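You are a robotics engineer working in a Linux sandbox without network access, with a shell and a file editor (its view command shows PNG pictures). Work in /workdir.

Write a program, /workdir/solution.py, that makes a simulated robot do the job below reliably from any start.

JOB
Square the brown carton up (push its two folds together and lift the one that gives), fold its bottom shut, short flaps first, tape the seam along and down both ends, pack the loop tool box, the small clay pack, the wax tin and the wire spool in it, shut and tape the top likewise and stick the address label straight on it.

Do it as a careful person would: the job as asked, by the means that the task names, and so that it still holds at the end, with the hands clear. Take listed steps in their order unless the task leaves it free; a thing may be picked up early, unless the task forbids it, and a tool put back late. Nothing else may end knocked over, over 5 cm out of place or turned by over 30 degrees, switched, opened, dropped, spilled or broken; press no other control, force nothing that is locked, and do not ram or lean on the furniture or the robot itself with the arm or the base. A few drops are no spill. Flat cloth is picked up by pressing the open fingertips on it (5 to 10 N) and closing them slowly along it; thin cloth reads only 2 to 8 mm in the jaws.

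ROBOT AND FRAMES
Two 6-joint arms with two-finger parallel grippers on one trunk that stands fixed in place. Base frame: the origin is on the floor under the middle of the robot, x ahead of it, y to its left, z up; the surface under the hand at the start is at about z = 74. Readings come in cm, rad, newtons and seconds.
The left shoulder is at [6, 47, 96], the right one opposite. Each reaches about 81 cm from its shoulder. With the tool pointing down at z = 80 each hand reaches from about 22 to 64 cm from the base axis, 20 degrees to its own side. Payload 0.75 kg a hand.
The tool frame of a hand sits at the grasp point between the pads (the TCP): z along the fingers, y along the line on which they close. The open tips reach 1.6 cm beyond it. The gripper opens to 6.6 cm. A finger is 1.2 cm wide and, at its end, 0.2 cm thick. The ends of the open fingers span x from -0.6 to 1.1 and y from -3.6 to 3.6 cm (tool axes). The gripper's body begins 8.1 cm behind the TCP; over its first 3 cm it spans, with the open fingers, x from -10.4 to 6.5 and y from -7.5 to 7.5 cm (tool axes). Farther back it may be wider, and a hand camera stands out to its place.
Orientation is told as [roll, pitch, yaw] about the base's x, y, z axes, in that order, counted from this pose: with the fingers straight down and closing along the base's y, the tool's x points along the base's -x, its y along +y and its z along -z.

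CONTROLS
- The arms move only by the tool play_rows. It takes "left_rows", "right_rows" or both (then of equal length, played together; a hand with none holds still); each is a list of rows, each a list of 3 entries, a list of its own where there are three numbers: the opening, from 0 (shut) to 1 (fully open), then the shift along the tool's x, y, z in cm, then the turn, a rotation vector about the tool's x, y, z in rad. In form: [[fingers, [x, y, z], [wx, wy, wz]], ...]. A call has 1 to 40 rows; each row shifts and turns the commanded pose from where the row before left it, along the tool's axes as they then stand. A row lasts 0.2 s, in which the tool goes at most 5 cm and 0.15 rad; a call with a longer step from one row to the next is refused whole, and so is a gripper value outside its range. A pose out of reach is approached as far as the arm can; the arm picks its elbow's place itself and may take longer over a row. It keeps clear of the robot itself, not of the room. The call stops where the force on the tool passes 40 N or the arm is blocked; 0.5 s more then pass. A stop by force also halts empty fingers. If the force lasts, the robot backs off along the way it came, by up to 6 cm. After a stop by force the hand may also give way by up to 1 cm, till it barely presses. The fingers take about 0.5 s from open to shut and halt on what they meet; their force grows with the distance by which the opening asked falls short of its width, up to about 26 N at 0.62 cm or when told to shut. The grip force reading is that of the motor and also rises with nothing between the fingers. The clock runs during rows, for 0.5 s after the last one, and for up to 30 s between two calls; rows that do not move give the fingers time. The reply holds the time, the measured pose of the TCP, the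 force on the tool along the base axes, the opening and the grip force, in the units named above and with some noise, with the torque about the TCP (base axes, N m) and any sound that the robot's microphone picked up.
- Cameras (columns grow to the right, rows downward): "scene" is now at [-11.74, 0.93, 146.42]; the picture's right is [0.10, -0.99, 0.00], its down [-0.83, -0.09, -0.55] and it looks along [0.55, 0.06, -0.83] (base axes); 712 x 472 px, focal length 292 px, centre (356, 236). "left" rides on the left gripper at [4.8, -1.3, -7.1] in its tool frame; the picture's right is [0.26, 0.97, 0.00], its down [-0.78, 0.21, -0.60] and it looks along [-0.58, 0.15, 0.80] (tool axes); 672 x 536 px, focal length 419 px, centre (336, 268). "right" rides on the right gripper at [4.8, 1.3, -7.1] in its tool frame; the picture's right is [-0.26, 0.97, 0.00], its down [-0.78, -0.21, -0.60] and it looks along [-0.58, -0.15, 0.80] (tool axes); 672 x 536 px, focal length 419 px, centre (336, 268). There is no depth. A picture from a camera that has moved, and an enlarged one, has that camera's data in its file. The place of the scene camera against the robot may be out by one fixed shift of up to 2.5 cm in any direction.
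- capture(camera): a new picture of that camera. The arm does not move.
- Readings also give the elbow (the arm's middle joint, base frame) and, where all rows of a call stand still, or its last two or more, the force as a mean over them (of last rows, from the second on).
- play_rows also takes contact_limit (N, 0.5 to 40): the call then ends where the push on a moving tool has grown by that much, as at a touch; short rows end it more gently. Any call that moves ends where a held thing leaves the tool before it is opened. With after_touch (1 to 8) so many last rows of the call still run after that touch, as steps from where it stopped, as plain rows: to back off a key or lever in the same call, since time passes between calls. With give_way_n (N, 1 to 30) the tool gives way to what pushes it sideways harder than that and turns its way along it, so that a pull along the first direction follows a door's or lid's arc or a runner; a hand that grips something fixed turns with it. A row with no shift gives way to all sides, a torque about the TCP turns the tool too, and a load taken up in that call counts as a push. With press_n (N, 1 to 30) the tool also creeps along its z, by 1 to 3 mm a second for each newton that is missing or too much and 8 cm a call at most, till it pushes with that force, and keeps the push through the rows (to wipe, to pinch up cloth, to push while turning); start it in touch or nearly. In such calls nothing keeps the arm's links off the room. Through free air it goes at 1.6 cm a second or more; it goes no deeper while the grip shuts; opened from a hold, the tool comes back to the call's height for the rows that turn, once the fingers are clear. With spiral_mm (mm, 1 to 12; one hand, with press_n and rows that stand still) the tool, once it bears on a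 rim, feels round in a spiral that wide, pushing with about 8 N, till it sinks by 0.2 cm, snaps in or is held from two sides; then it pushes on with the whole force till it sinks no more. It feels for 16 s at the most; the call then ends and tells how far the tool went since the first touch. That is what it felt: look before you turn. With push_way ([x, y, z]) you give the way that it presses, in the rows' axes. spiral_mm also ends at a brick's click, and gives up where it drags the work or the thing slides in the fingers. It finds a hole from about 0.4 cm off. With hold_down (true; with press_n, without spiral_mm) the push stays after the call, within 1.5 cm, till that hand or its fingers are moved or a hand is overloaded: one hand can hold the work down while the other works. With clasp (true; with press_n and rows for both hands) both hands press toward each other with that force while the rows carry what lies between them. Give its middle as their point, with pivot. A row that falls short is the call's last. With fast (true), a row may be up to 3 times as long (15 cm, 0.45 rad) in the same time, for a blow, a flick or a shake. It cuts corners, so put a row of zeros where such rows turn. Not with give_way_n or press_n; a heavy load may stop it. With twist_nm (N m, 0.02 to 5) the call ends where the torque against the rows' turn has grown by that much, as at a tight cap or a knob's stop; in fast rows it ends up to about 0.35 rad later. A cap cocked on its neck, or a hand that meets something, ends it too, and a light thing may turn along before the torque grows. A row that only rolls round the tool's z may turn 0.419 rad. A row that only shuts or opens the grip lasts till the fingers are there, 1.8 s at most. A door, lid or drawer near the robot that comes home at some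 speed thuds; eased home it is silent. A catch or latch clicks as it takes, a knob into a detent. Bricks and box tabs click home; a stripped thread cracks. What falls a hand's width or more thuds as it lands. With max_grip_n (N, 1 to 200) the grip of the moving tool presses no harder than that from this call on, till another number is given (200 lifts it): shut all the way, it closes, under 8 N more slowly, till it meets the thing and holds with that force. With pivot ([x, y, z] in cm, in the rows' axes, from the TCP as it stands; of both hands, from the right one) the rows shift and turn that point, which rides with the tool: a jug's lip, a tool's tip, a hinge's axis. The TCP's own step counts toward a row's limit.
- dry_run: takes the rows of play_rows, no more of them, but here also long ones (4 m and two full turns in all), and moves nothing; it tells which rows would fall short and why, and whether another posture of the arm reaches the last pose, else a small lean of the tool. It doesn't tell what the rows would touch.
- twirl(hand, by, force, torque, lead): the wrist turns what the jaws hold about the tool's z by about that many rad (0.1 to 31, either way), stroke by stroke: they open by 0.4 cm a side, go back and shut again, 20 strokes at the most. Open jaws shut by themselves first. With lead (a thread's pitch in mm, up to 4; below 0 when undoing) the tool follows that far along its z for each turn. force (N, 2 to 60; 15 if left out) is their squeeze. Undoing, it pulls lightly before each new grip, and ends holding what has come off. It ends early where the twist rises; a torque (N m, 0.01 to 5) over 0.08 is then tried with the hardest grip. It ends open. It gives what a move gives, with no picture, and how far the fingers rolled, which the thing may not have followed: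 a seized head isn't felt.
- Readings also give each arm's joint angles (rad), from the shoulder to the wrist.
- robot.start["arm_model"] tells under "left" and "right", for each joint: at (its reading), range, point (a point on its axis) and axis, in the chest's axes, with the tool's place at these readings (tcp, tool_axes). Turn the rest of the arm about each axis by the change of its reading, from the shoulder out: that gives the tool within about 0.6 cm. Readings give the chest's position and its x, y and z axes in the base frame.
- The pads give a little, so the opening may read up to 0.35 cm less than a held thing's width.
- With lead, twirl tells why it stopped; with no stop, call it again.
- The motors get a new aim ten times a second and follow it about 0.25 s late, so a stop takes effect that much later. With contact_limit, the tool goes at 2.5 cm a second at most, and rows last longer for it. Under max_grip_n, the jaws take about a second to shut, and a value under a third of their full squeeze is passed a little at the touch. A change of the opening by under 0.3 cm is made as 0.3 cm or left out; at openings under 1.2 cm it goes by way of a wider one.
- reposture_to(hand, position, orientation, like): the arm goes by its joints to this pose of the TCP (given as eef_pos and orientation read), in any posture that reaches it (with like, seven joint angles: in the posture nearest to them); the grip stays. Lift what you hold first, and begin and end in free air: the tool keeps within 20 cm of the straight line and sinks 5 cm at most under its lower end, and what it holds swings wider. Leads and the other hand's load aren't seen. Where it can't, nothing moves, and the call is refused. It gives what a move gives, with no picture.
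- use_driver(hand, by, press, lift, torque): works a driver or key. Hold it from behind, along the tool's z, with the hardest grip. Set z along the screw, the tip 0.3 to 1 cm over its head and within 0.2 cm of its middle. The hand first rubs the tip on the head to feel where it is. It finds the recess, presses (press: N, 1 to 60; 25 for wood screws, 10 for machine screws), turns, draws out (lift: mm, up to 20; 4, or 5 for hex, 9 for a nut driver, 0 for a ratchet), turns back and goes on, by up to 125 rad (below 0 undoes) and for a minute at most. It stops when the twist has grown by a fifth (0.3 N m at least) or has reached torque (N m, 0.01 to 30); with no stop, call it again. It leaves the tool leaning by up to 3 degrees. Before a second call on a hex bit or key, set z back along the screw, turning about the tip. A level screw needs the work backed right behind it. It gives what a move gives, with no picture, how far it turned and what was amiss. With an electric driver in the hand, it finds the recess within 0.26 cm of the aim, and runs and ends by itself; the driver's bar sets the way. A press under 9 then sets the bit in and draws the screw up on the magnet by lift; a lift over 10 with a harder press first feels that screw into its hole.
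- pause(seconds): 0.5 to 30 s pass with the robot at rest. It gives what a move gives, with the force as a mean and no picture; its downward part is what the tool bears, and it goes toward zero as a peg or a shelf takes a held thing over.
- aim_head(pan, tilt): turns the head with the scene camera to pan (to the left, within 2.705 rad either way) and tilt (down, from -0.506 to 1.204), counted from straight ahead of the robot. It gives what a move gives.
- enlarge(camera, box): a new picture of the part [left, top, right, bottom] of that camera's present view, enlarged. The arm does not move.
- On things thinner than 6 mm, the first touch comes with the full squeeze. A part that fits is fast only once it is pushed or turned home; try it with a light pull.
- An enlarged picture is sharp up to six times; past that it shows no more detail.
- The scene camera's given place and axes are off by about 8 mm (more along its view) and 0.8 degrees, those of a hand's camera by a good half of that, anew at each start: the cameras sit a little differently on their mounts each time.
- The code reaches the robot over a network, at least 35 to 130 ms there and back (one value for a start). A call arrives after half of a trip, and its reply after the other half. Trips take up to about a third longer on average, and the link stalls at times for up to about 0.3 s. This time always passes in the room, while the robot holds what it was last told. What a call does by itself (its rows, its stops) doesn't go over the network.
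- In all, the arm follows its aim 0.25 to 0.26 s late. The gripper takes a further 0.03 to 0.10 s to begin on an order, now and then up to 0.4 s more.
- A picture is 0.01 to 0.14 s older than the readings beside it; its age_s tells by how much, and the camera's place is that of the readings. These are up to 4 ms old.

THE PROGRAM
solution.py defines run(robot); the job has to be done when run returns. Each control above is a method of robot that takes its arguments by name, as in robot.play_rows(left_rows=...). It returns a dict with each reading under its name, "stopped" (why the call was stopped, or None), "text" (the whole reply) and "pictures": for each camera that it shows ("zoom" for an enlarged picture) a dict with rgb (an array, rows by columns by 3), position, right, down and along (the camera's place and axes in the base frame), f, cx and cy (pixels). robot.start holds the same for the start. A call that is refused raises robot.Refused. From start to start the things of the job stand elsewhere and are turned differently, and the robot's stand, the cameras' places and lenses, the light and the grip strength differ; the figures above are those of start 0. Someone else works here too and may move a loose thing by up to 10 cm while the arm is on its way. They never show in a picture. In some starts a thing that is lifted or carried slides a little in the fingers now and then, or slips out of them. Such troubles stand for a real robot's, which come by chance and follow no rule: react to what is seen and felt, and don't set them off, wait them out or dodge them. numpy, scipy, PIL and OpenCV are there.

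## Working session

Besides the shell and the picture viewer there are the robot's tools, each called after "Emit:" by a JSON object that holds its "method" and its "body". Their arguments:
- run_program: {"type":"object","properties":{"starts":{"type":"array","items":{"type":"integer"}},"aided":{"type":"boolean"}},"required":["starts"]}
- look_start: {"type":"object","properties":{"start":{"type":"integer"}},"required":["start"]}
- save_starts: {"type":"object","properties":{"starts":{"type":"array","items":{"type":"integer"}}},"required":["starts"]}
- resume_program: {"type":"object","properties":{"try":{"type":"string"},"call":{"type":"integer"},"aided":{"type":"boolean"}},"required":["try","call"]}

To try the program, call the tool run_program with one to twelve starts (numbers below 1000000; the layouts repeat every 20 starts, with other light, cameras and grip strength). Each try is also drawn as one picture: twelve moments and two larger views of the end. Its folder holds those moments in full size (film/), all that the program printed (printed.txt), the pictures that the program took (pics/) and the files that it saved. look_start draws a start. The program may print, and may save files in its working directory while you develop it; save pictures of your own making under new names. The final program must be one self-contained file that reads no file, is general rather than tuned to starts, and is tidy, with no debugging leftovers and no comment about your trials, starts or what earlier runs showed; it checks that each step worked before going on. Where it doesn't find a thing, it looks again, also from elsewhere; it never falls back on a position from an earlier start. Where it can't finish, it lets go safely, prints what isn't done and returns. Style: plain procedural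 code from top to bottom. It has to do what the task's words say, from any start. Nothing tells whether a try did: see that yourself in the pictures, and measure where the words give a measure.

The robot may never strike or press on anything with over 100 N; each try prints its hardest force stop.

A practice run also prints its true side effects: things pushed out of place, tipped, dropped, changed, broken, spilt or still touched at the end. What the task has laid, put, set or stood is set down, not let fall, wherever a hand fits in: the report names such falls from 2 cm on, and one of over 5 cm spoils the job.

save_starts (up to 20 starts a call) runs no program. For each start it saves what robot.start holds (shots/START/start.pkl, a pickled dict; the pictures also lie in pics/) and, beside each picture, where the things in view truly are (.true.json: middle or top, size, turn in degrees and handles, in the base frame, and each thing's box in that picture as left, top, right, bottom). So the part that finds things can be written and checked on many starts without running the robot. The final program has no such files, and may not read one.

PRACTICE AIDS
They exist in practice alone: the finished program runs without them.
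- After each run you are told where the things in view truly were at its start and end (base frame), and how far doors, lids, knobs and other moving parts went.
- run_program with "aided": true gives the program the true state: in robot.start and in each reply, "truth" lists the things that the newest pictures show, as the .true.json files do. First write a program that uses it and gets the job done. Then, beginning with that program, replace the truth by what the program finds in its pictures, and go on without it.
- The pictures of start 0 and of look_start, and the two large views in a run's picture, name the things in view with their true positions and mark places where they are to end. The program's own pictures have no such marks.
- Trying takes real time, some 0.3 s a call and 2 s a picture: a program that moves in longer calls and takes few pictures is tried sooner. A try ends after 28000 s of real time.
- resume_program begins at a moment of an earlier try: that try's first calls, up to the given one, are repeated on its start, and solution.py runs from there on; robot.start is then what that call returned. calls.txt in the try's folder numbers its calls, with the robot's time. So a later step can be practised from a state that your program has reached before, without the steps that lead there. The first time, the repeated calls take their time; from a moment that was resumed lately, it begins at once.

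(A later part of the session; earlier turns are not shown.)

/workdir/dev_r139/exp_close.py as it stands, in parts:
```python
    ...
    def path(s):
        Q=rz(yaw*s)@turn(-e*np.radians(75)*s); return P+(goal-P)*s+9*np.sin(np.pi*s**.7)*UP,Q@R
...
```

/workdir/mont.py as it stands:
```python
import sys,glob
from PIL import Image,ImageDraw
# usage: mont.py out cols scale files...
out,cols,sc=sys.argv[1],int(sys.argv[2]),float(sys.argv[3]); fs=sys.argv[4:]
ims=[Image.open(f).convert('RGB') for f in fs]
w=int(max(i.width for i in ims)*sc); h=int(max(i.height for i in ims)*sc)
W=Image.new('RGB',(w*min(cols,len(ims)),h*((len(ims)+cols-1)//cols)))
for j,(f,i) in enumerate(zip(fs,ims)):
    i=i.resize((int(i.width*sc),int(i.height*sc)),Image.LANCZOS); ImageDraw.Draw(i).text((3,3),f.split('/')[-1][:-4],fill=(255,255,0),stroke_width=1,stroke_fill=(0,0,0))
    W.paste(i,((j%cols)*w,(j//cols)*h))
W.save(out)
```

```bash
cd /workdir; R=runs/142_start242/pics; python3 mont.py v/a.png 5 0.5 $R/314_zoom.png $R/330_right.png $R/341_right.png $R/351_right.png $R/388_zoom.png $R/391_right.png $R/395_right.png $R/400_right.png $R/434_zoom.png $R/437_right.png $R/441_right.png $R/445_right.png $R/470_zoom.png $R/474_right.png $R/484_zoom.png; sed -n '285,440p' runs/142_start242/calls.txt | awk '{printf "%s:%s:%s ",$1,$2,substr($4,1,4)}'
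```

```text
285:606.3:enla 286:609.2:play 287:610.3:paus 288:610.4:capt 289:612.4:play 290:614.2:play 291:615.2:play 292:616.5:play 293:618.1:play 294:622.7:play 295:625.0:play 296:627.5:play 297:628.6:paus 298:628.6:capt 299:629.6:play 300:630.6:play 301:632.2:play 302:633.8:play 303:638.3:play 304:640.9:play 305:642.7:play 306:644.5:play 307:645.5:paus 308:645.6:capt 309:646.4:repo 310:647.2:repo 311:650.8:play 312:651.7:play 313:654.0:play 314:657.2:play 315:658.0:repo 316:658.8:repo 317:659.6:repo 318:660.4:repo 319:661.5:play 320:667.5:play 321:668.3:repo 322:669.1:repo 323:669.8:repo 324:670.6:repo 325:671.8:play 326:672.9:play 327:674.1:play 328:679.3:play 329:680.0:play 330:680.8:play 331:680.9:enla 332:681.5:enla 333:686.5:play 334:687.6:paus 335:687.6:capt 336:692.6:play 337:697.4:play 338:698.5:paus 339:698.5:capt 340:703.3:play 341:704.1:play 342:704.8:play 343:704.9:enla 344:706.3:play 345:707.4:paus 346:707.4:capt 347:708.8:play 348:713.5:play 349:714.6:paus 350:714.6:capt 351:718.2:play 352:722.3:play 353:723.4:paus 354:723.4:capt 355:726.4:play 356:731.5:play 357:734.0:play 358:735.6:play 359:736.4:repo 360:737.2:repo 361:738.0:repo 362:738.7:repo 363:739.9:play 364:741.1:play 365:743.4:play 366:746.8:play 367:747.6:repo 368:748.4:repo 369:749.1:repo 370:749.9:repo 371:751.0:play 372:751.8:play 373:752.6:play 374:753.3:play 375:753.4:enla 376:753.9:enla 377:758.9:play 378:760.0:paus 379:760.0:capt 380:765.0:play 381:769.6:play 382:770.6:paus 383:770.7:capt 384:775.5:play 385:776.2:play 386:777.0:play 387:777.1:enla 388:778.5:play 389:779.5:paus 390:779.6:capt 391:781.0:play 392:785.7:play 393:786.8:paus 394:786.8:capt 395:790.4:play 396:794.6:play 397:795.7:paus 398:795.7:capt 399:798.7:play 400:803.6:play 401:806.1:play 402:807.1:play 403:808.1:play 404:809.0:play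 405:810.4:play 406:812.0:play 407:814.1:play 408:818.9:play 409:819.7:play 410:824.0:play 411:825.3:play 412:826.9:play 413:828.5:play 414:830.2:play 415:832.2:play 416:834.4:play 417:836.8:play 418:840.2:play 419:841.5:play 420:842.3:play 421:844.9:play 422:845.0:enla 423:847.8:play 424:848.8:paus 425:848.9:capt 426:851.6:play 427:853.4:play 428:854.2:play 429:854.3:enla 430:859.8:play 431:860.8:play 432:861.8:play 433:864.3:play 434:866.1:play 435:866.1:enla 436:869.1:play 437:870.2:paus 438:870.2:capt 439:872.3:play 440:874.1:play 
```

View /workdir/v/a.png

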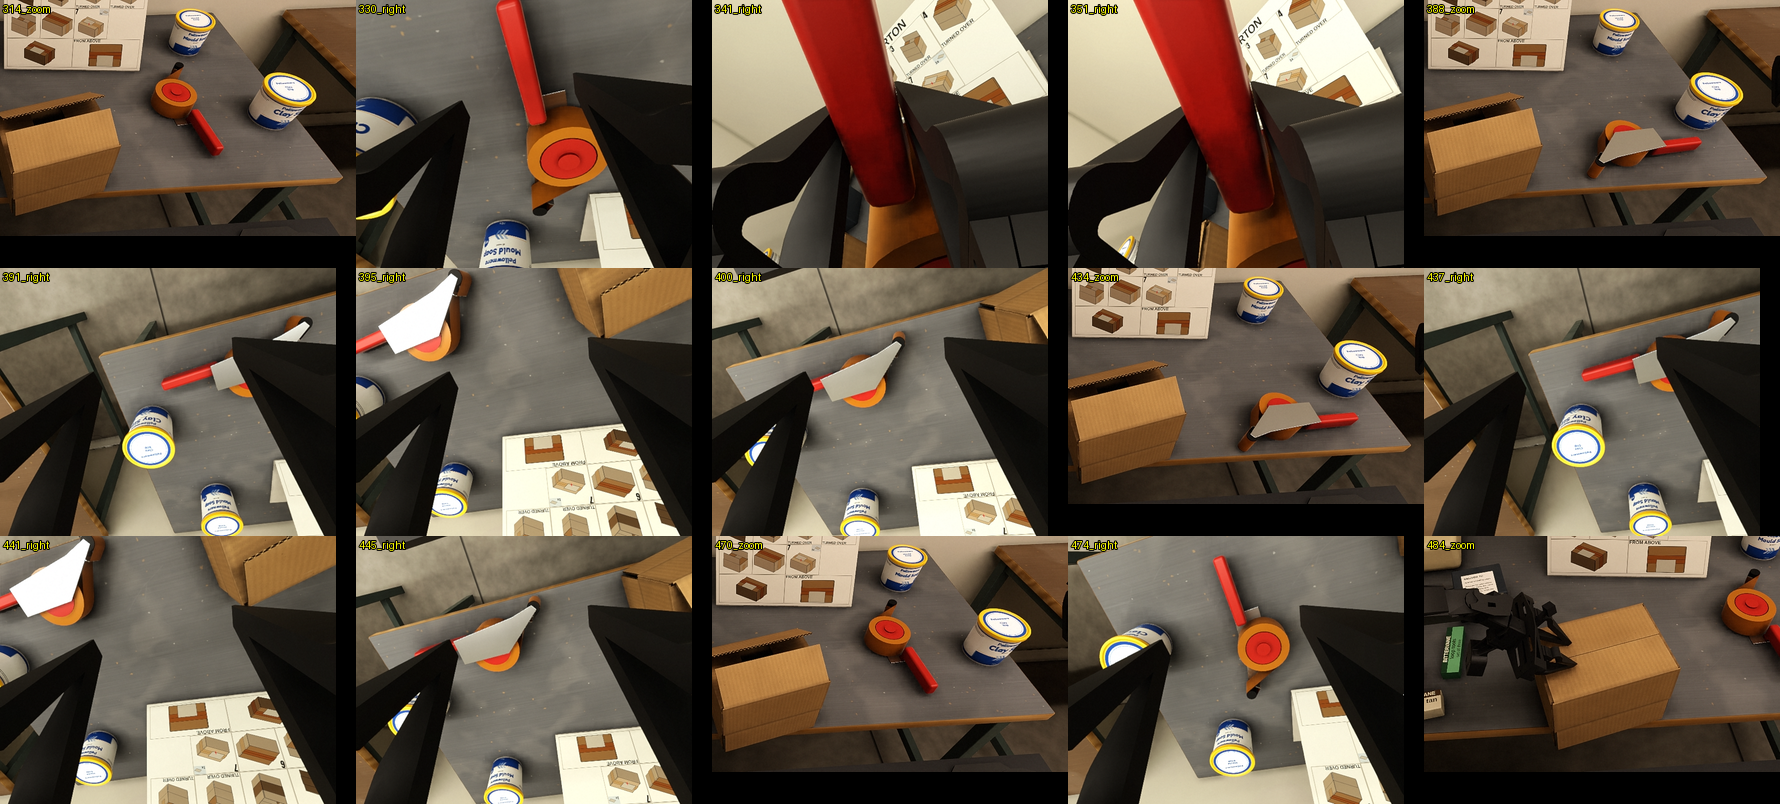

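```bash
cd /workdir; cp -r dev dev_r142; cat > solution.py <<'E'
import sys; sys.path.insert(0,'/workdir/dev')
import dbg
def run(robot):
    robot.enlarge(camera='scene',box=[390,100,690,330])
    robot.capture(camera='right')
E
```

```text
(no output)
```

Emit:
{"method": "resume_program", "body": {"try": "142_start255", "call": 376}}

```text
start 255: the program ran to its end; ended at 785 s after 2 calls; force stops 0; side effects: kit gun is still touched; picture: runs/143_start255/film.png
truly, at the start (base frame, cm): brown carton middle [44.6, -11.6, 74.2], turned -93.0 degrees; loop tool box middle [38.7, 16.7, 75.2], turned -25.0 degrees; brown carton inside top [40.3, -11.4, 81.8], turned -93.0 degrees; small clay pack middle [34.4, 29.3, 75.6], turned -71.0 degrees; wax tin middle [49.8, 26.8, 75.3], turned -18.0 degrees; wire spool middle [38.2, 7.1, 75.7], turned -124.0 degrees; address label middle [55.6, 11.8, 81.5], turned -96.0 degrees; brown carton left bottom flap middle [36.5, -7.7, 74.8], turned to 0.0 degrees (shut 90.0, open 0.0); brown carton front bottom flap middle [35.9, -11.2, 74.2], turned to 0.0 degrees (shut 90.0, open 0.0); brown carton left wall middle [44.7, -8.1, 74.8], turned to 2.0 degrees (shut 90.0, open 0.0); brown carton back bottom flap middle [35.2, -26.1, 75.1], turned to 0.0 degrees (shut 90.0, open 0.0); brown carton back wall middle [43.9, -26.5, 75.1], turned to 178.0 degrees (shut 90.0, open 0.0); lid middle [41.0, 42.5, 84.6], turned -90.0 degrees; brown carton left top flap middle [52.9, -8.4, 74.8], turned to 0.0 degrees (shut 90.0, open 0.0); brown carton front top flap middle [53.2, -12.0, 74.2], turned to 0.0 degrees (shut 90.0, open 0.0); brown carton back top flap middle [52.5, -26.9, 75.1], turned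 to 0.0 degrees (shut 90.0, open 0.0)
truly, at the end (base frame, cm): brown carton middle [25.8, -12.4, 86.4], turned -76.0 degrees; loop tool box middle [38.7, 16.7, 75.2], turned -25.0 degrees; brown carton inside top [33.2, -10.6, 90.6], turned -76.0 degrees; small clay pack middle [34.4, 29.3, 75.6], turned -71.0 degrees; wax tin middle [49.8, 26.8, 75.3], turned -18.0 degrees; wire spool middle [27.3, 23.5, 75.7], turned 156.0 degrees; address label middle [55.6, 11.8, 81.5], turned -96.0 degrees; red tape gun middle [33.2, -51.8, 95.5], turned 116.0 degrees; lid middle [41.0, -72.0, 84.6], turned -90.0 degrees; clay slip tub middle [41.0, -72.0, 79.4], turned -90.0 degrees; lid middle [41.0, 42.5, 84.6], turned -90.0 degrees; shellac tub middle [41.0, 42.5, 79.4], turned -90.0 degrees; brown carton right wall middle [36.0, -21.7, 86.4], turned to 87.4 degrees (shut 90.0, open 0.0); brown carton right bottom flap middle [35.3, -18.1, 90.0], turned to 102.4 degrees (shut 90.0, open 0.0); lid middle [73.0, -61.0, 84.6], turned -90.0 degrees; brown carton right top flap middle [36.0, -21.7, 78.2], turned to 0.0 degrees (shut 90.0, open 0.0)
truly, parts that move: brown carton left bottom flap turns from 90 (shut) to 0 (open) degrees: 0 at the start, 0 to 165.3 on the way, 100.4 at the end; brown carton front bottom flap turns from 90 (shut) to 0 (open) degrees: 0 at the start, -25.8 to 90.6 on the way, 90.5 at the end; brown carton left wall turns from 90 (shut) to 0 (open) degrees: 2 at the start, 2 to 135 on the way, 87.4 at the end; brown carton back bottom flap turns from 90 (shut) to 0 (open) degrees: 0 at the start, -25.1 to 90.7 on the way, 90.6 at the end; brown carton back wall turns from 90 (shut) to 0 (open) degrees: 178 at the start, 45 to 178 on the way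, 92.6 at the end; brown carton left top flap turns from 90 (shut) to 0 (open) degrees: 0 at the start, 0 to 0 on the way, -0 at the end; brown carton front top flap turns from 90 (shut) to 0 (open) degrees: 0 at the start, 0 to 2.9 on the way, 0.8 at the end; brown carton back top flap turns from 90 (shut) to 0 (open) degrees: 0 at the start, -0.7 to 1.3 on the way, 0.4 at the end
```

Emit:
{"method": "resume_program", "body": {"try": "142_start255", "call": 377}}

```text
start 255: the program ran to its end; ended at 794 s after 2 calls; force stops 0; side effects: kit gun is still touched; picture: runs/144_start255/film.png
truly, at the start (base frame, cm): brown carton middle [44.6, -11.6, 74.2], turned -93.0 degrees; loop tool box middle [38.7, 16.7, 75.2], turned -25.0 degrees; brown carton inside top [40.3, -11.4, 81.8], turned -93.0 degrees; small clay pack middle [34.4, 29.3, 75.6], turned -71.0 degrees; wax tin middle [49.8, 26.8, 75.3], turned -18.0 degrees; wire spool middle [38.2, 7.1, 75.7], turned -124.0 degrees; address label middle [55.6, 11.8, 81.5], turned -96.0 degrees; brown carton left bottom flap middle [36.5, -7.7, 74.8], turned to 0.0 degrees (shut 90.0, open 0.0); brown carton front bottom flap middle [35.9, -11.2, 74.2], turned to 0.0 degrees (shut 90.0, open 0.0); brown carton left wall middle [44.7, -8.1, 74.8], turned to 2.0 degrees (shut 90.0, open 0.0); brown carton back bottom flap middle [35.2, -26.1, 75.1], turned to 0.0 degrees (shut 90.0, open 0.0); brown carton back wall middle [43.9, -26.5, 75.1], turned to 178.0 degrees (shut 90.0, open 0.0); lid middle [41.0, 42.5, 84.6], turned -90.0 degrees; brown carton left top flap middle [52.9, -8.4, 74.8], turned to 0.0 degrees (shut 90.0, open 0.0); brown carton front top flap middle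 [53.2, -12.0, 74.2], turned to 0.0 degrees (shut 90.0, open 0.0); brown carton back top flap middle [52.5, -26.9, 75.1], turned to 0.0 degrees (shut 90.0, open 0.0)
truly, at the end (base frame, cm): brown carton middle [25.8, -12.4, 86.4], turned -76.0 degrees; loop tool box middle [38.7, 16.7, 75.2], turned -25.0 degrees; brown carton inside top [33.2, -10.6, 90.6], turned -76.0 degrees; small clay pack middle [34.4, 29.3, 75.6], turned -71.0 degrees; wax tin middle [49.8, 26.8, 75.3], turned -18.0 degrees; wire spool middle [27.3, 23.5, 75.7], turned 156.0 degrees; address label middle [55.6, 11.8, 81.5], turned -96.0 degrees; red tape gun middle [46.1, -47.9, 92.4], turned 24.0 degrees; lid middle [41.0, -72.0, 84.6], turned -90.0 degrees; clay slip tub middle [41.0, -72.0, 79.4], turned -90.0 degrees; lid middle [41.0, 42.5, 84.6], turned -90.0 degrees; brown carton right wall middle [36.0, -21.7, 86.4], turned to 87.4 degrees (shut 90.0, open 0.0); lid middle [73.0, -61.0, 84.6], turned -90.0 degrees; brown carton right bottom flap middle [35.3, -18.1, 90.0], turned to 102.4 degrees (shut 90.0, open 0.0); mould soap tub middle [73.0, -61.0, 79.4], turned -90.0 degrees; brown carton right top flap middle [36.0, -21.7, 78.2], turned to 0.0 degrees (shut 90.0, open 0.0)
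truly, parts that move: brown carton left bottom flap turns from 90 (shut) to 0 (open) degrees: 0 at the start, 0 to 0 on the way, 0 at the end; brown carton front bottom flap turns from 90 (shut) to 0 (open) degrees: 0 at the start, 0 to 0 on the way, 0 at the end; brown carton left wall turns from 90 (shut) to 0 (open) degrees: 2 at the start, 2 to 2 on the way, 2 at the end; brown carton back bottom flap turns from 90 (shut) to 0 (open) degrees: 0 at the start, 0 to 0 on the way, 0 at the end; brown carton back wall turns from 90 (shut) to 0 (open) degrees: 178 at the start, 178 to 178 on the way, 178 at the end; brown carton left top flap turns from 90 (shut) to 0 (open) degrees: 0 at the start, 0 to 0 on the way, 0 at the end; brown carton front top flap turns from 90 (shut) to 0 (open) degrees: 0 at the start, 0 to 0 on the way, 0 at the end; brown carton back top flap turns from 90 (shut) to 0 (open) degrees: 0 at the start, 0 to 0 on the way, 0 at the end
```

Emit:
{"method": "resume_program", "body": {"try": "142_start255", "call": 381}}

```text
start 255: the program ran to its end; ended at 800 s after 2 calls; force stops 0; side effects: kit gun is still touched; picture: runs/145_start255/film.png
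truly, at the start (base frame, cm): brown carton middle [44.6, -11.6, 74.2], turned -93.0 degrees; loop tool box middle [38.7, 16.7, 75.2], turned -25.0 degrees; brown carton inside top [40.3, -11.4, 81.8], turned -93.0 degrees; small clay pack middle [34.4, 29.3, 75.6], turned -71.0 degrees; wax tin middle [49.8, 26.8, 75.3], turned -18.0 degrees; wire spool middle [38.2, 7.1, 75.7], turned -124.0 degrees; address label middle [55.6, 11.8, 81.5], turned -96.0 degrees; brown carton left bottom flap middle [36.5, -7.7, 74.8], turned to 0.0 degrees (shut 90.0, open 0.0); brown carton front bottom flap middle [35.9, -11.2, 74.2], turned to 0.0 degrees (shut 90.0, open 0.0); brown carton left wall middle [44.7, -8.1, 74.8], turned to 2.0 degrees (shut 90.0, open 0.0); brown carton back bottom flap middle [35.2, -26.1, 75.1], turned to 0.0 degrees (shut 90.0, open 0.0); brown carton back wall middle [43.9, -26.5, 75.1], turned to 178.0 degrees (shut 90.0, open 0.0); lid middle [41.0, 42.5, 84.6], turned -90.0 degrees; brown carton left top flap middle [52.9, -8.4, 74.8], turned to 0.0 degrees (shut 90.0, open 0.0); brown carton front top flap middle [53.2, -12.0, 74.2], turned to 0.0 degrees (shut 90.0, open 0.0); brown carton back top flap middle [52.5, -26.9, 75.1], turned to 0.0 degrees (shut 90.0, open 0.0)
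truly, at the end (base frame, cm): brown carton middle [25.8, -12.4, 86.4], turned -76.0 degrees; loop tool box middle [38.7, 16.7, 75.2], turned -25.0 degrees; brown carton inside top [33.2, -10.6, 90.6], turned -76.0 degrees; small clay pack middle [34.4, 29.3, 75.6], turned -71.0 degrees; wax tin middle [49.8, 26.8, 75.3], turned -18.0 degrees; wire spool middle [27.3, 23.5, 75.7], turned 156.0 degrees; address label middle [55.6, 11.8, 81.5], turned -96.0 degrees; red tape gun middle [41.5, -55.7, 85.4], turned -77.0 degrees; lid middle [41.0, -72.0, 84.6], turned -90.0 degrees; clay slip tub middle [41.0, -72.0, 79.4], turned -90.0 degrees; brown carton right wall middle [36.0, -21.7, 86.4], turned to 87.4 degrees (shut 90.0, open 0.0); lid middle [41.0, 42.5, 84.6], turned -90.0 degrees; lid middle [73.0, -61.0, 84.6], turned -90.0 degrees; brown carton right bottom flap middle [35.3, -18.1, 90.0], turned to 102.4 degrees (shut 90.0, open 0.0); mould soap tub middle [73.0, -61.0, 79.4], turned -90.0 degrees; shellac tub middle [41.0, 42.5, 79.4], turned -90.0 degrees
truly, parts that move: brown carton left bottom flap turns from 90 (shut) to 0 (open) degrees: 0 at the start, 0 to 0 on the way, 0 at the end; brown carton front bottom flap turns from 90 (shut) to 0 (open) degrees: 0 at the start, 0 to 0 on the way, 0 at the end; brown carton left wall turns from 90 (shut) to 0 (open) degrees: 2 at the start, 2 to 2 on the way, 2 at the end; brown carton back bottom flap turns from 90 (shut) to 0 (open) degrees: 0 at the start, 0 to 0 on the way, 0 at the end; brown carton back wall turns from 90 (shut) to 0 (open) degrees: 178 at the start, 178 to 178 on the way, 178 at the end; brown carton left top flap turns from 90 (shut) to 0 (open) degrees: 0 at the start, 0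 to 0 on the way, 0 at the end; brown carton front top flap turns from 90 (shut) to 0 (open) degrees: 0 at the start, 0 to 0 on the way, 0 at the end; brown carton back top flap turns from 90 (shut) to 0 (open) degrees: 0 at the start, 0 to 0 on the way, 0 at the end
```

Emit:
{"method": "resume_program", "body": {"try": "142_start255", "call": 382}}

```text
start 255: the program ran to its end; ended at 801 s after 2 calls; force stops 0; side effects: kit tub tipped; kit tub on the floor; kit tub/cap on the floor; kit tub was pushed out of place; kit gun is still touched; picture: runs/146_start255/film.png
truly, at the start (base frame, cm): brown carton middle [44.6, -11.6, 74.2], turned -93.0 degrees; loop tool box middle [38.7, 16.7, 75.2], turned -25.0 degrees; brown carton inside top [40.3, -11.4, 81.8], turned -93.0 degrees; small clay pack middle [34.4, 29.3, 75.6], turned -71.0 degrees; wax tin middle [49.8, 26.8, 75.3], turned -18.0 degrees; wire spool middle [38.2, 7.1, 75.7], turned -124.0 degrees; address label middle [55.6, 11.8, 81.5], turned -96.0 degrees; brown carton left bottom flap middle [36.5, -7.7, 74.8], turned to 0.0 degrees (shut 90.0, open 0.0); brown carton front bottom flap middle [35.9, -11.2, 74.2], turned to 0.0 degrees (shut 90.0, open 0.0); brown carton left wall middle [44.7, -8.1, 74.8], turned to 2.0 degrees (shut 90.0, open 0.0); brown carton back bottom flap middle [35.2, -26.1, 75.1], turned to 0.0 degrees (shut 90.0, open 0.0); brown carton back wall middle [43.9, -26.5, 75.1], turned to 178.0 degrees (shut 90.0, open 0.0); lid middle [41.0, 42.5, 84.6], turned -90.0 degrees; brown carton left top flap middle [52.9, -8.4, 74.8], turned to 0.0 degrees (shut 90.0, open 0.0); brown carton front top flap middle [53.2, -12.0, 74.2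], turned to 0.0 degrees (shut 90.0, open 0.0); brown carton back top flap middle [52.5, -26.9, 75.1], turned to 0.0 degrees (shut 90.0, open 0.0)
truly, at the end (base frame, cm): brown carton middle [25.8, -12.4, 86.4], turned -76.0 degrees; loop tool box middle [38.7, 16.7, 75.2], turned -25.0 degrees; brown carton inside top [33.2, -10.6, 90.6], turned -76.0 degrees; small clay pack middle [34.4, 29.3, 75.6], turned -71.0 degrees; wax tin middle [49.8, 26.8, 75.3], turned -18.0 degrees; wire spool middle [27.3, 23.5, 75.7], turned 156.0 degrees; address label middle [55.6, 11.8, 81.5], turned -96.0 degrees; red tape gun middle [34.8, -54.7, 84.3], turned -146.0 degrees; brown carton right wall middle [36.0, -21.7, 86.4], turned to 87.4 degrees (shut 90.0, open 0.0); lid middle [41.0, 42.5, 84.6], turned -90.0 degrees; lid middle [73.0, -61.0, 84.6], turned -90.0 degrees; mould soap tub middle [73.0, -61.0, 79.4], turned -90.0 degrees; brown carton right bottom flap middle [35.3, -18.1, 90.0], turned to 102.4 degrees (shut 90.0, open 0.0); clay slip tub middle [34.2, -86.1, 74.0], turned -138.0 degrees; shellac tub middle [41.0, 42.5, 79.4], turned -90.0 degrees; lid middle [34.2, -90.8, 76.2], turned -138.0 degrees
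truly, parts that move: brown carton left bottom flap turns from 90 (shut) to 0 (open) degrees: 0 at the start, 0 to 0 on the way, 0 at the end; brown carton front bottom flap turns from 90 (shut) to 0 (open) degrees: 0 at the start, 0 to 0 on the way, 0 at the end; brown carton left wall turns from 90 (shut) to 0 (open) degrees: 2 at the start, 2 to 2 on the way, 2 at the end; brown carton back bottom flap turns from 90 (shut) to 0 (open) degrees: 0 at the start, 0 to 90.6 on the way, 90.6 at the end; brown carton back wall turns from 90 (shut) to 0 (open) degrees: 178 at the start, 178 to 178 on the way, 178 at the end; brown carton left top flap turns from 90 (shut) to 0 (open) degrees: 0 at the start, 0 to 0 on the way, 0 at the end; brown carton front top flap turns from 90 (shut) to 0 (open) degrees: 0 at the start, 0 to 0 on the way, 0 at the end; brown carton back top flap turns from 90 (shut) to 0 (open) degrees: 0 at the start, 0 to 0 on the way, 0 at the end
```

```bash
cd /workdir; python3 mont.py v/a.png 4 0.65 $(for r in 143 144 145 146; do ls runs/${r}_start255/pics/*zoom.png; done) $(for r in 143 144 145 146; do ls runs/${r}_start255/pics/*right.png | tail -1; done)
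```

```text
(no output)
```

View /workdir/v/a.png

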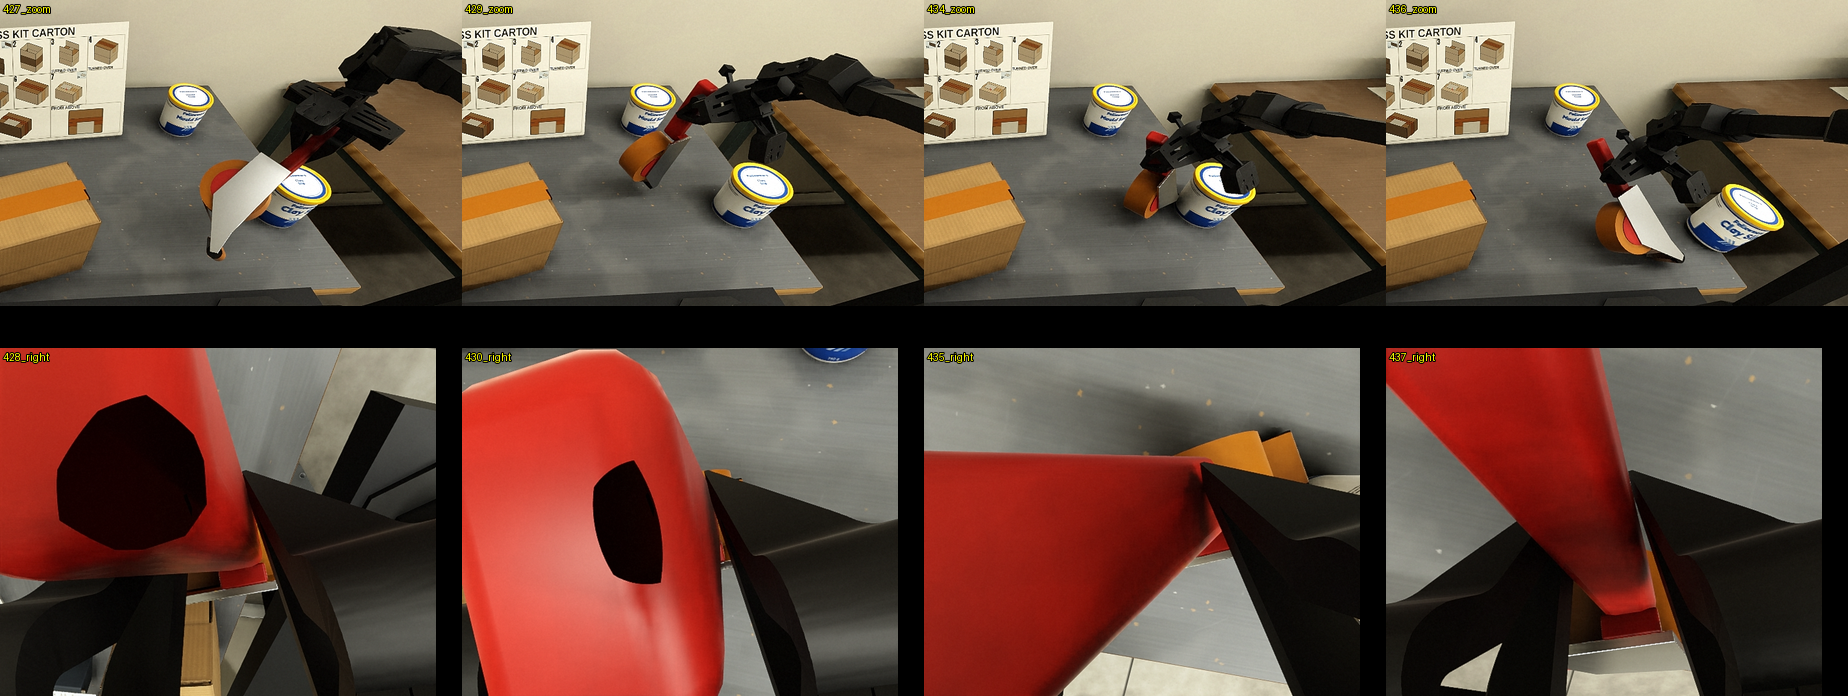

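```bash
cd /workdir && cp sol_v4.py solution.py && wc -l solution.py && ls -d try* runs* 2>/dev/null | tail -3; ls | head -80; ls -la v/ver0.png v/ver1.png
```

```text
2255 solution.py
runs
build.py
dev
dev_old1
dev_old2
dev_r108
dev_r112
dev_r124
dev_r124b
dev_r130
dev_r132
dev_r133
dev_r137
dev_r139
dev_r142
ed.py
lg.sh
mont.py
pics
resume.txt
runs
see.sh
shots
sol_v1.py
sol_v2.py
sol_v3.py
sol_v4.py
solution.py
start0
tl.sh
v
-rw-r--r-- 1 agent agent 2124204 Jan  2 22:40 v/ver0.png
-rw-r--r-- 1 agent agent 2124309 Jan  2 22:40 v/ver1.png
```

View /workdir/v/ver0.png

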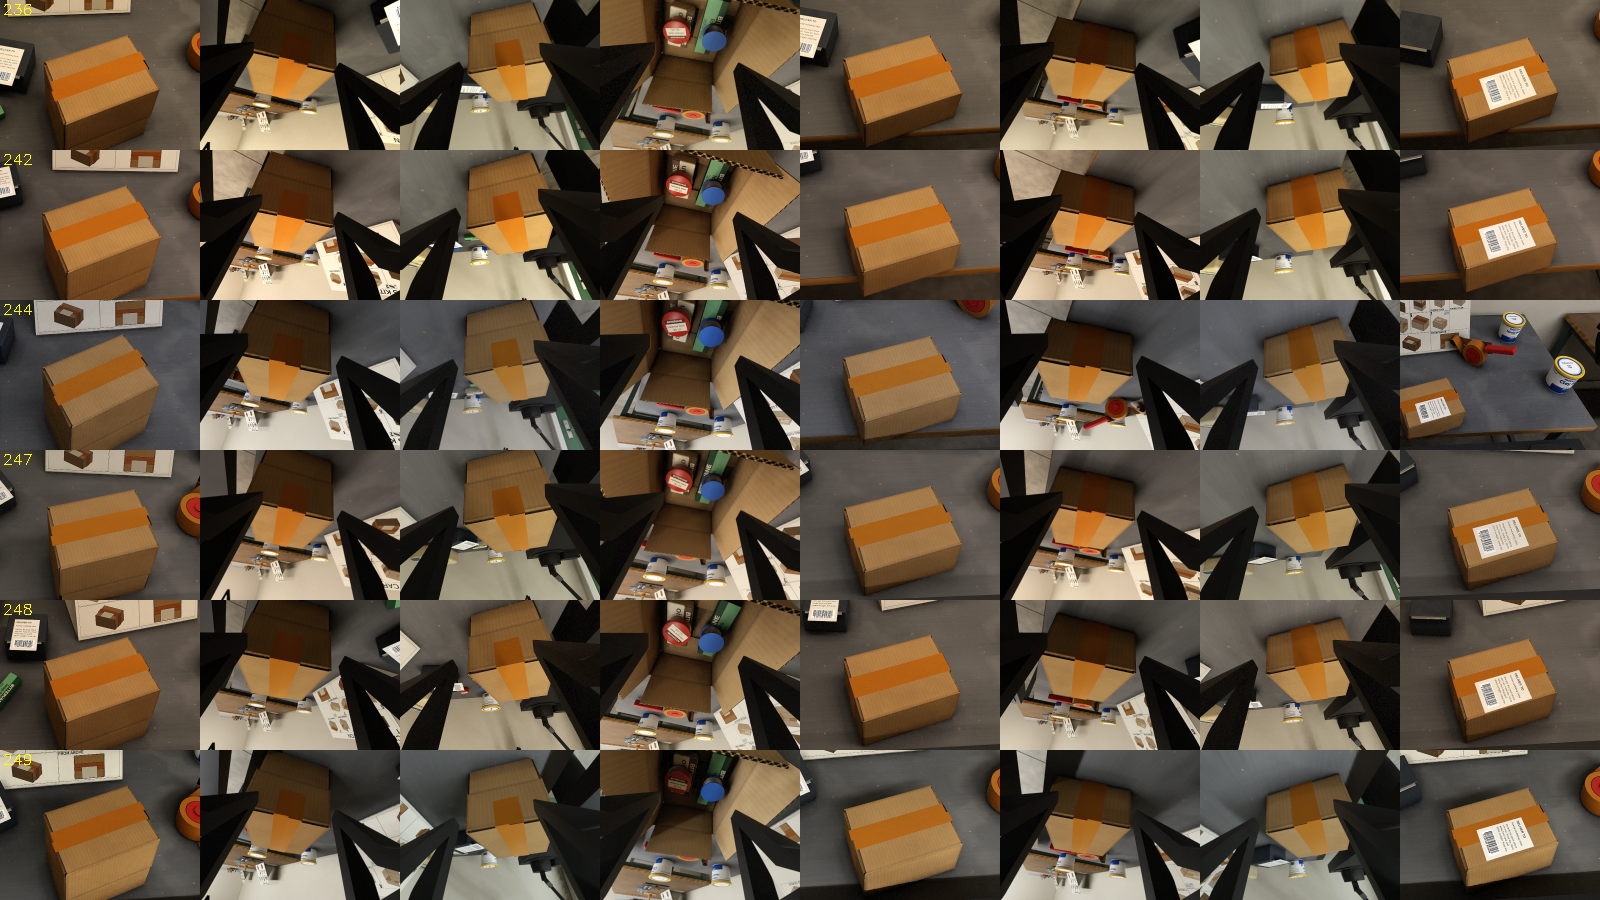

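View /workdir/v/ver1.png

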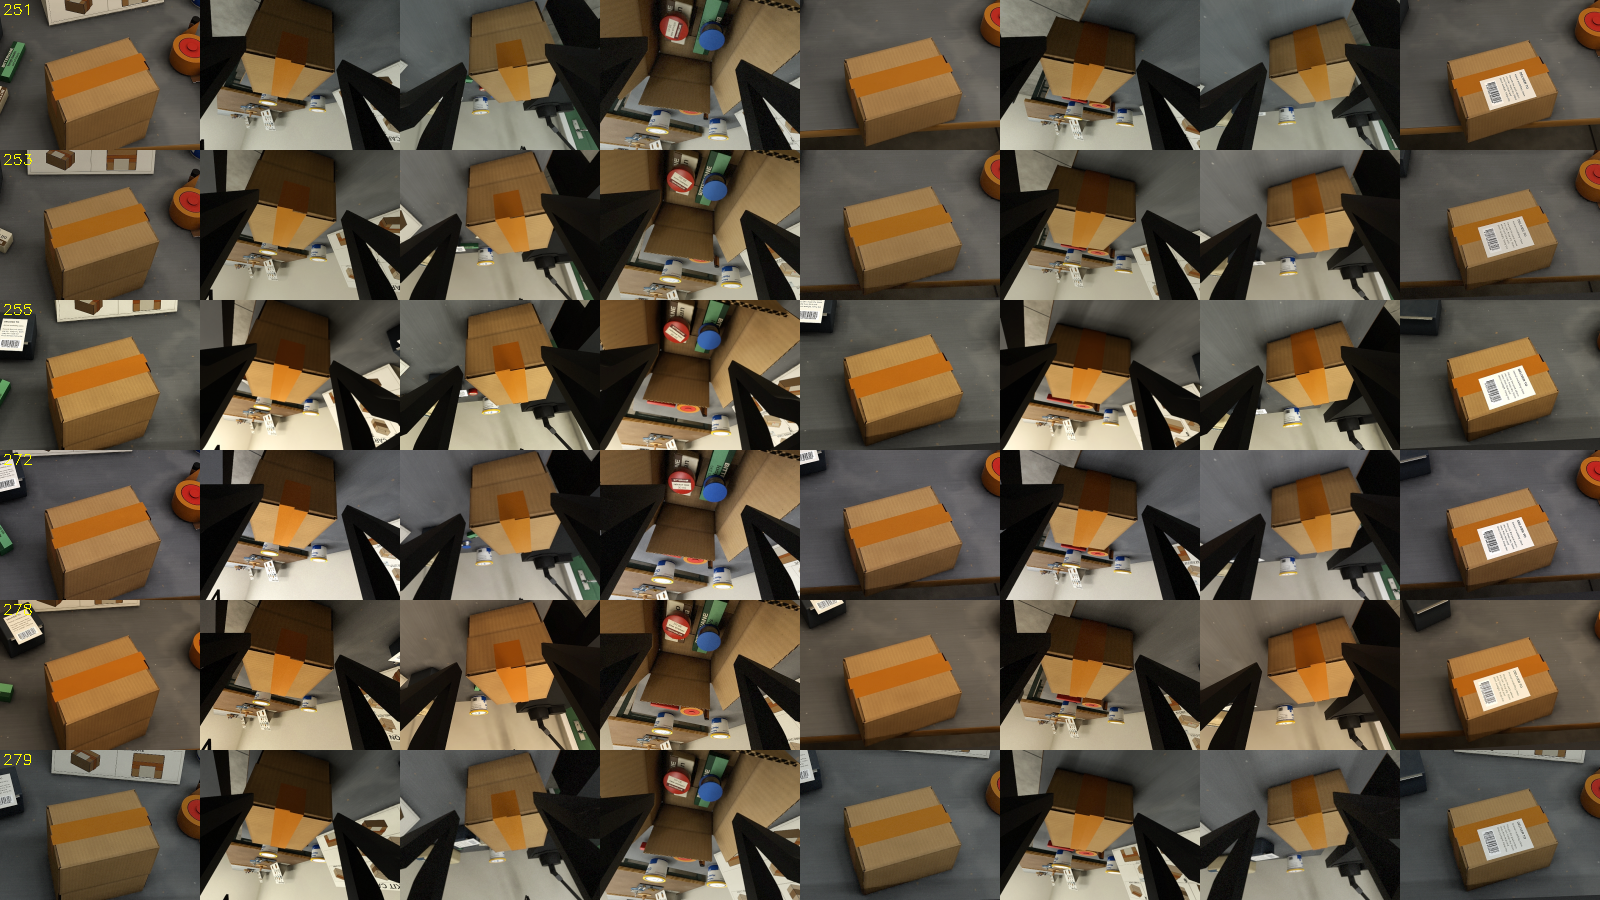

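```bash
cd /workdir && grep -n "^def " dev/job.py | head -120; cat /tmp/g1.py
```

```text
14:def lattice(*ranges, spacing=2.5):
21:def hull(p, R, opening):
28:def at(point, R, *opening):
33:def leaning(toward, degrees, x):
39:def through(keys, count=5):
44:def approach(robot, hand, p, R, opening, by):
52:def withdraw(robot, hand, back, up):
56:def let_go(robot, hand):
62:def path_merit(hand, path, *ignored):
70:def drag(robot, hand, name, way):
85:def pinch_flap(robot, hand):
96:def look_for(robot, name, find, places):
112:def box_at(place):
117:def moved(box, aside, up=0):
121:def find_carton(shot, shifts, free):
133:def glance_at_carton(robot, *free):
139:def look_at_carton(robot, *free):
146:def check_carton(robot, *free):
157:def on_long_flap(hand, box, along, angle, tilt=None, gap=0):
168:def pinch_long_flaps(robot, along, *hands):
176:def bend_long_flaps(robot, place, along, angle):
192:def over_short_hinge(hand, box, inward, height, lean, gap):
200:def nip_short_flap(robot, hand, box):
210:def fold_short_flaps(robot):
234:def press_long_flaps(robot, box):
253:def fold_long_flaps(robot):
269:def clasp(hand, place, rolled, slant, askew, gap, push=0, lift=0):
281:def carry_by_ends(robot, angle):
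305:def bring_to_station(robot, *free):
314:def find_stance(robot, *guesses):
329:def turn_over(robot):
345:def gun_facing(yaw, pitch, lean):
350:def gun_rising(place, slid=0):
363:def sight_gun(robot):
375:def look_for_gun(robot):
388:def lifting_gun(along, facing, lean):
399:def laying_gun(along, facing, turned):
415:def lay_gun(robot):
429:def replace_gun(robot):
452:def tidy_gun(robot):
462:def take_gun(robot):
478:def lift_gun(robot, box):
486:def return_gun(robot):
498:def roller_pose(box, along, height, lean, ahead=0, down=0, twist=0):
509:def sense_gun(robot, limit=4):
521:def pried():
525:def roller_place(box, twist):
532:def roll_on(robot, box, keys, count=5):
539:def steer(robot, box, keys):
547:def roll(robot, box, start, end):
565:def hold_seam(robot, box):
578:def hold_far_flap(robot, box):
587:def lift_left_hand(robot, way):
592:def bring_roller(robot, box, key, limit):
601:def tape_right_wall(robot, box):
620:def set_roller_down(robot, box):
632:def tape_left_wall(robot, box):
654:def taped_parts(robot):
668:def tape_seam(robot):
698:def DEBUG(robot, *a, **k): pass
exec(open('/tmp/l.py').read().split("if __name__")[0])
from back import *
np.set_printoptions(precision=1,suppress=True,linewidth=200)
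def setup(run,z,h,tub,home):
    S.clear(); S.update(things={'right tub':(*tub,0,*TUB)},stance='on flaps',carton=vec(33.5,-10.4,13.5,0,90,90,90,90,0)[:9])
    S['carton']=np.r_[33.5,-10.4,13.5,0,90,90,90,90,90][:9]
    S['things']['carton']=(33.5,-10.4,13.5,16,23,0,18)
    shots=[load(f'/workdir/runs/{run}/pics/{f}.png') for f in (h,z)]
    for s,c in zip(shots,('right','scene')): s['camera']=c; S[c]=dict(tint=table_tint([s]))
    import vision
    vision.in_sight=lambda shot,colour,names:colours(shot)[colour]
    ok=find_gun(shots,spot_roll(shots[1],(42,-50),12)[:2],15); S['gun home']=vec(*home)
    print(ok,S['gun'],S['gun stance'],S['things']['handle'])
def plan():
    def merit(along, facing, lean, turned):
        lifting, laying = lifting_gun(along, facing, lean), laying_gun(along, facing, turned)
        worst = min(path_merit('right', lifting, 'handle'), path_merit('right', laying, 'roll', 'handle'))
        return worst - 0.01 * abs(lean) - 0.015 * abs(turned) + 0.06 * along
    choices = sorted(product((6, 2.5), (1, -1), (-30, -15, 0, 15, 30), (-35, -15, 0, 15, 35)),key=lambda c:-merit(*c))
    for c in choices[:4]: print(c,round(merit(*c),2))
    a,f,l,t=choices[0]; li,la=lifting_gun(a,f,l),laying_gun(a,f,t)
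    for p,R in li+la: print(p,R[:,0],R[:,2],ik('right',p,R))
    start,goal=ik('right',*li[-1]),ik('right',*la[0])
    for t in np.linspace(0,1,9): p,R=fk('right',start+(goal-start)*t); print('  swing',p,R[:,0],R[:,2])
if __name__=='__main__':
  setup('142_start255','413_zoom','416_right',(41,-72),(46.5,-47,5)); plan()
```

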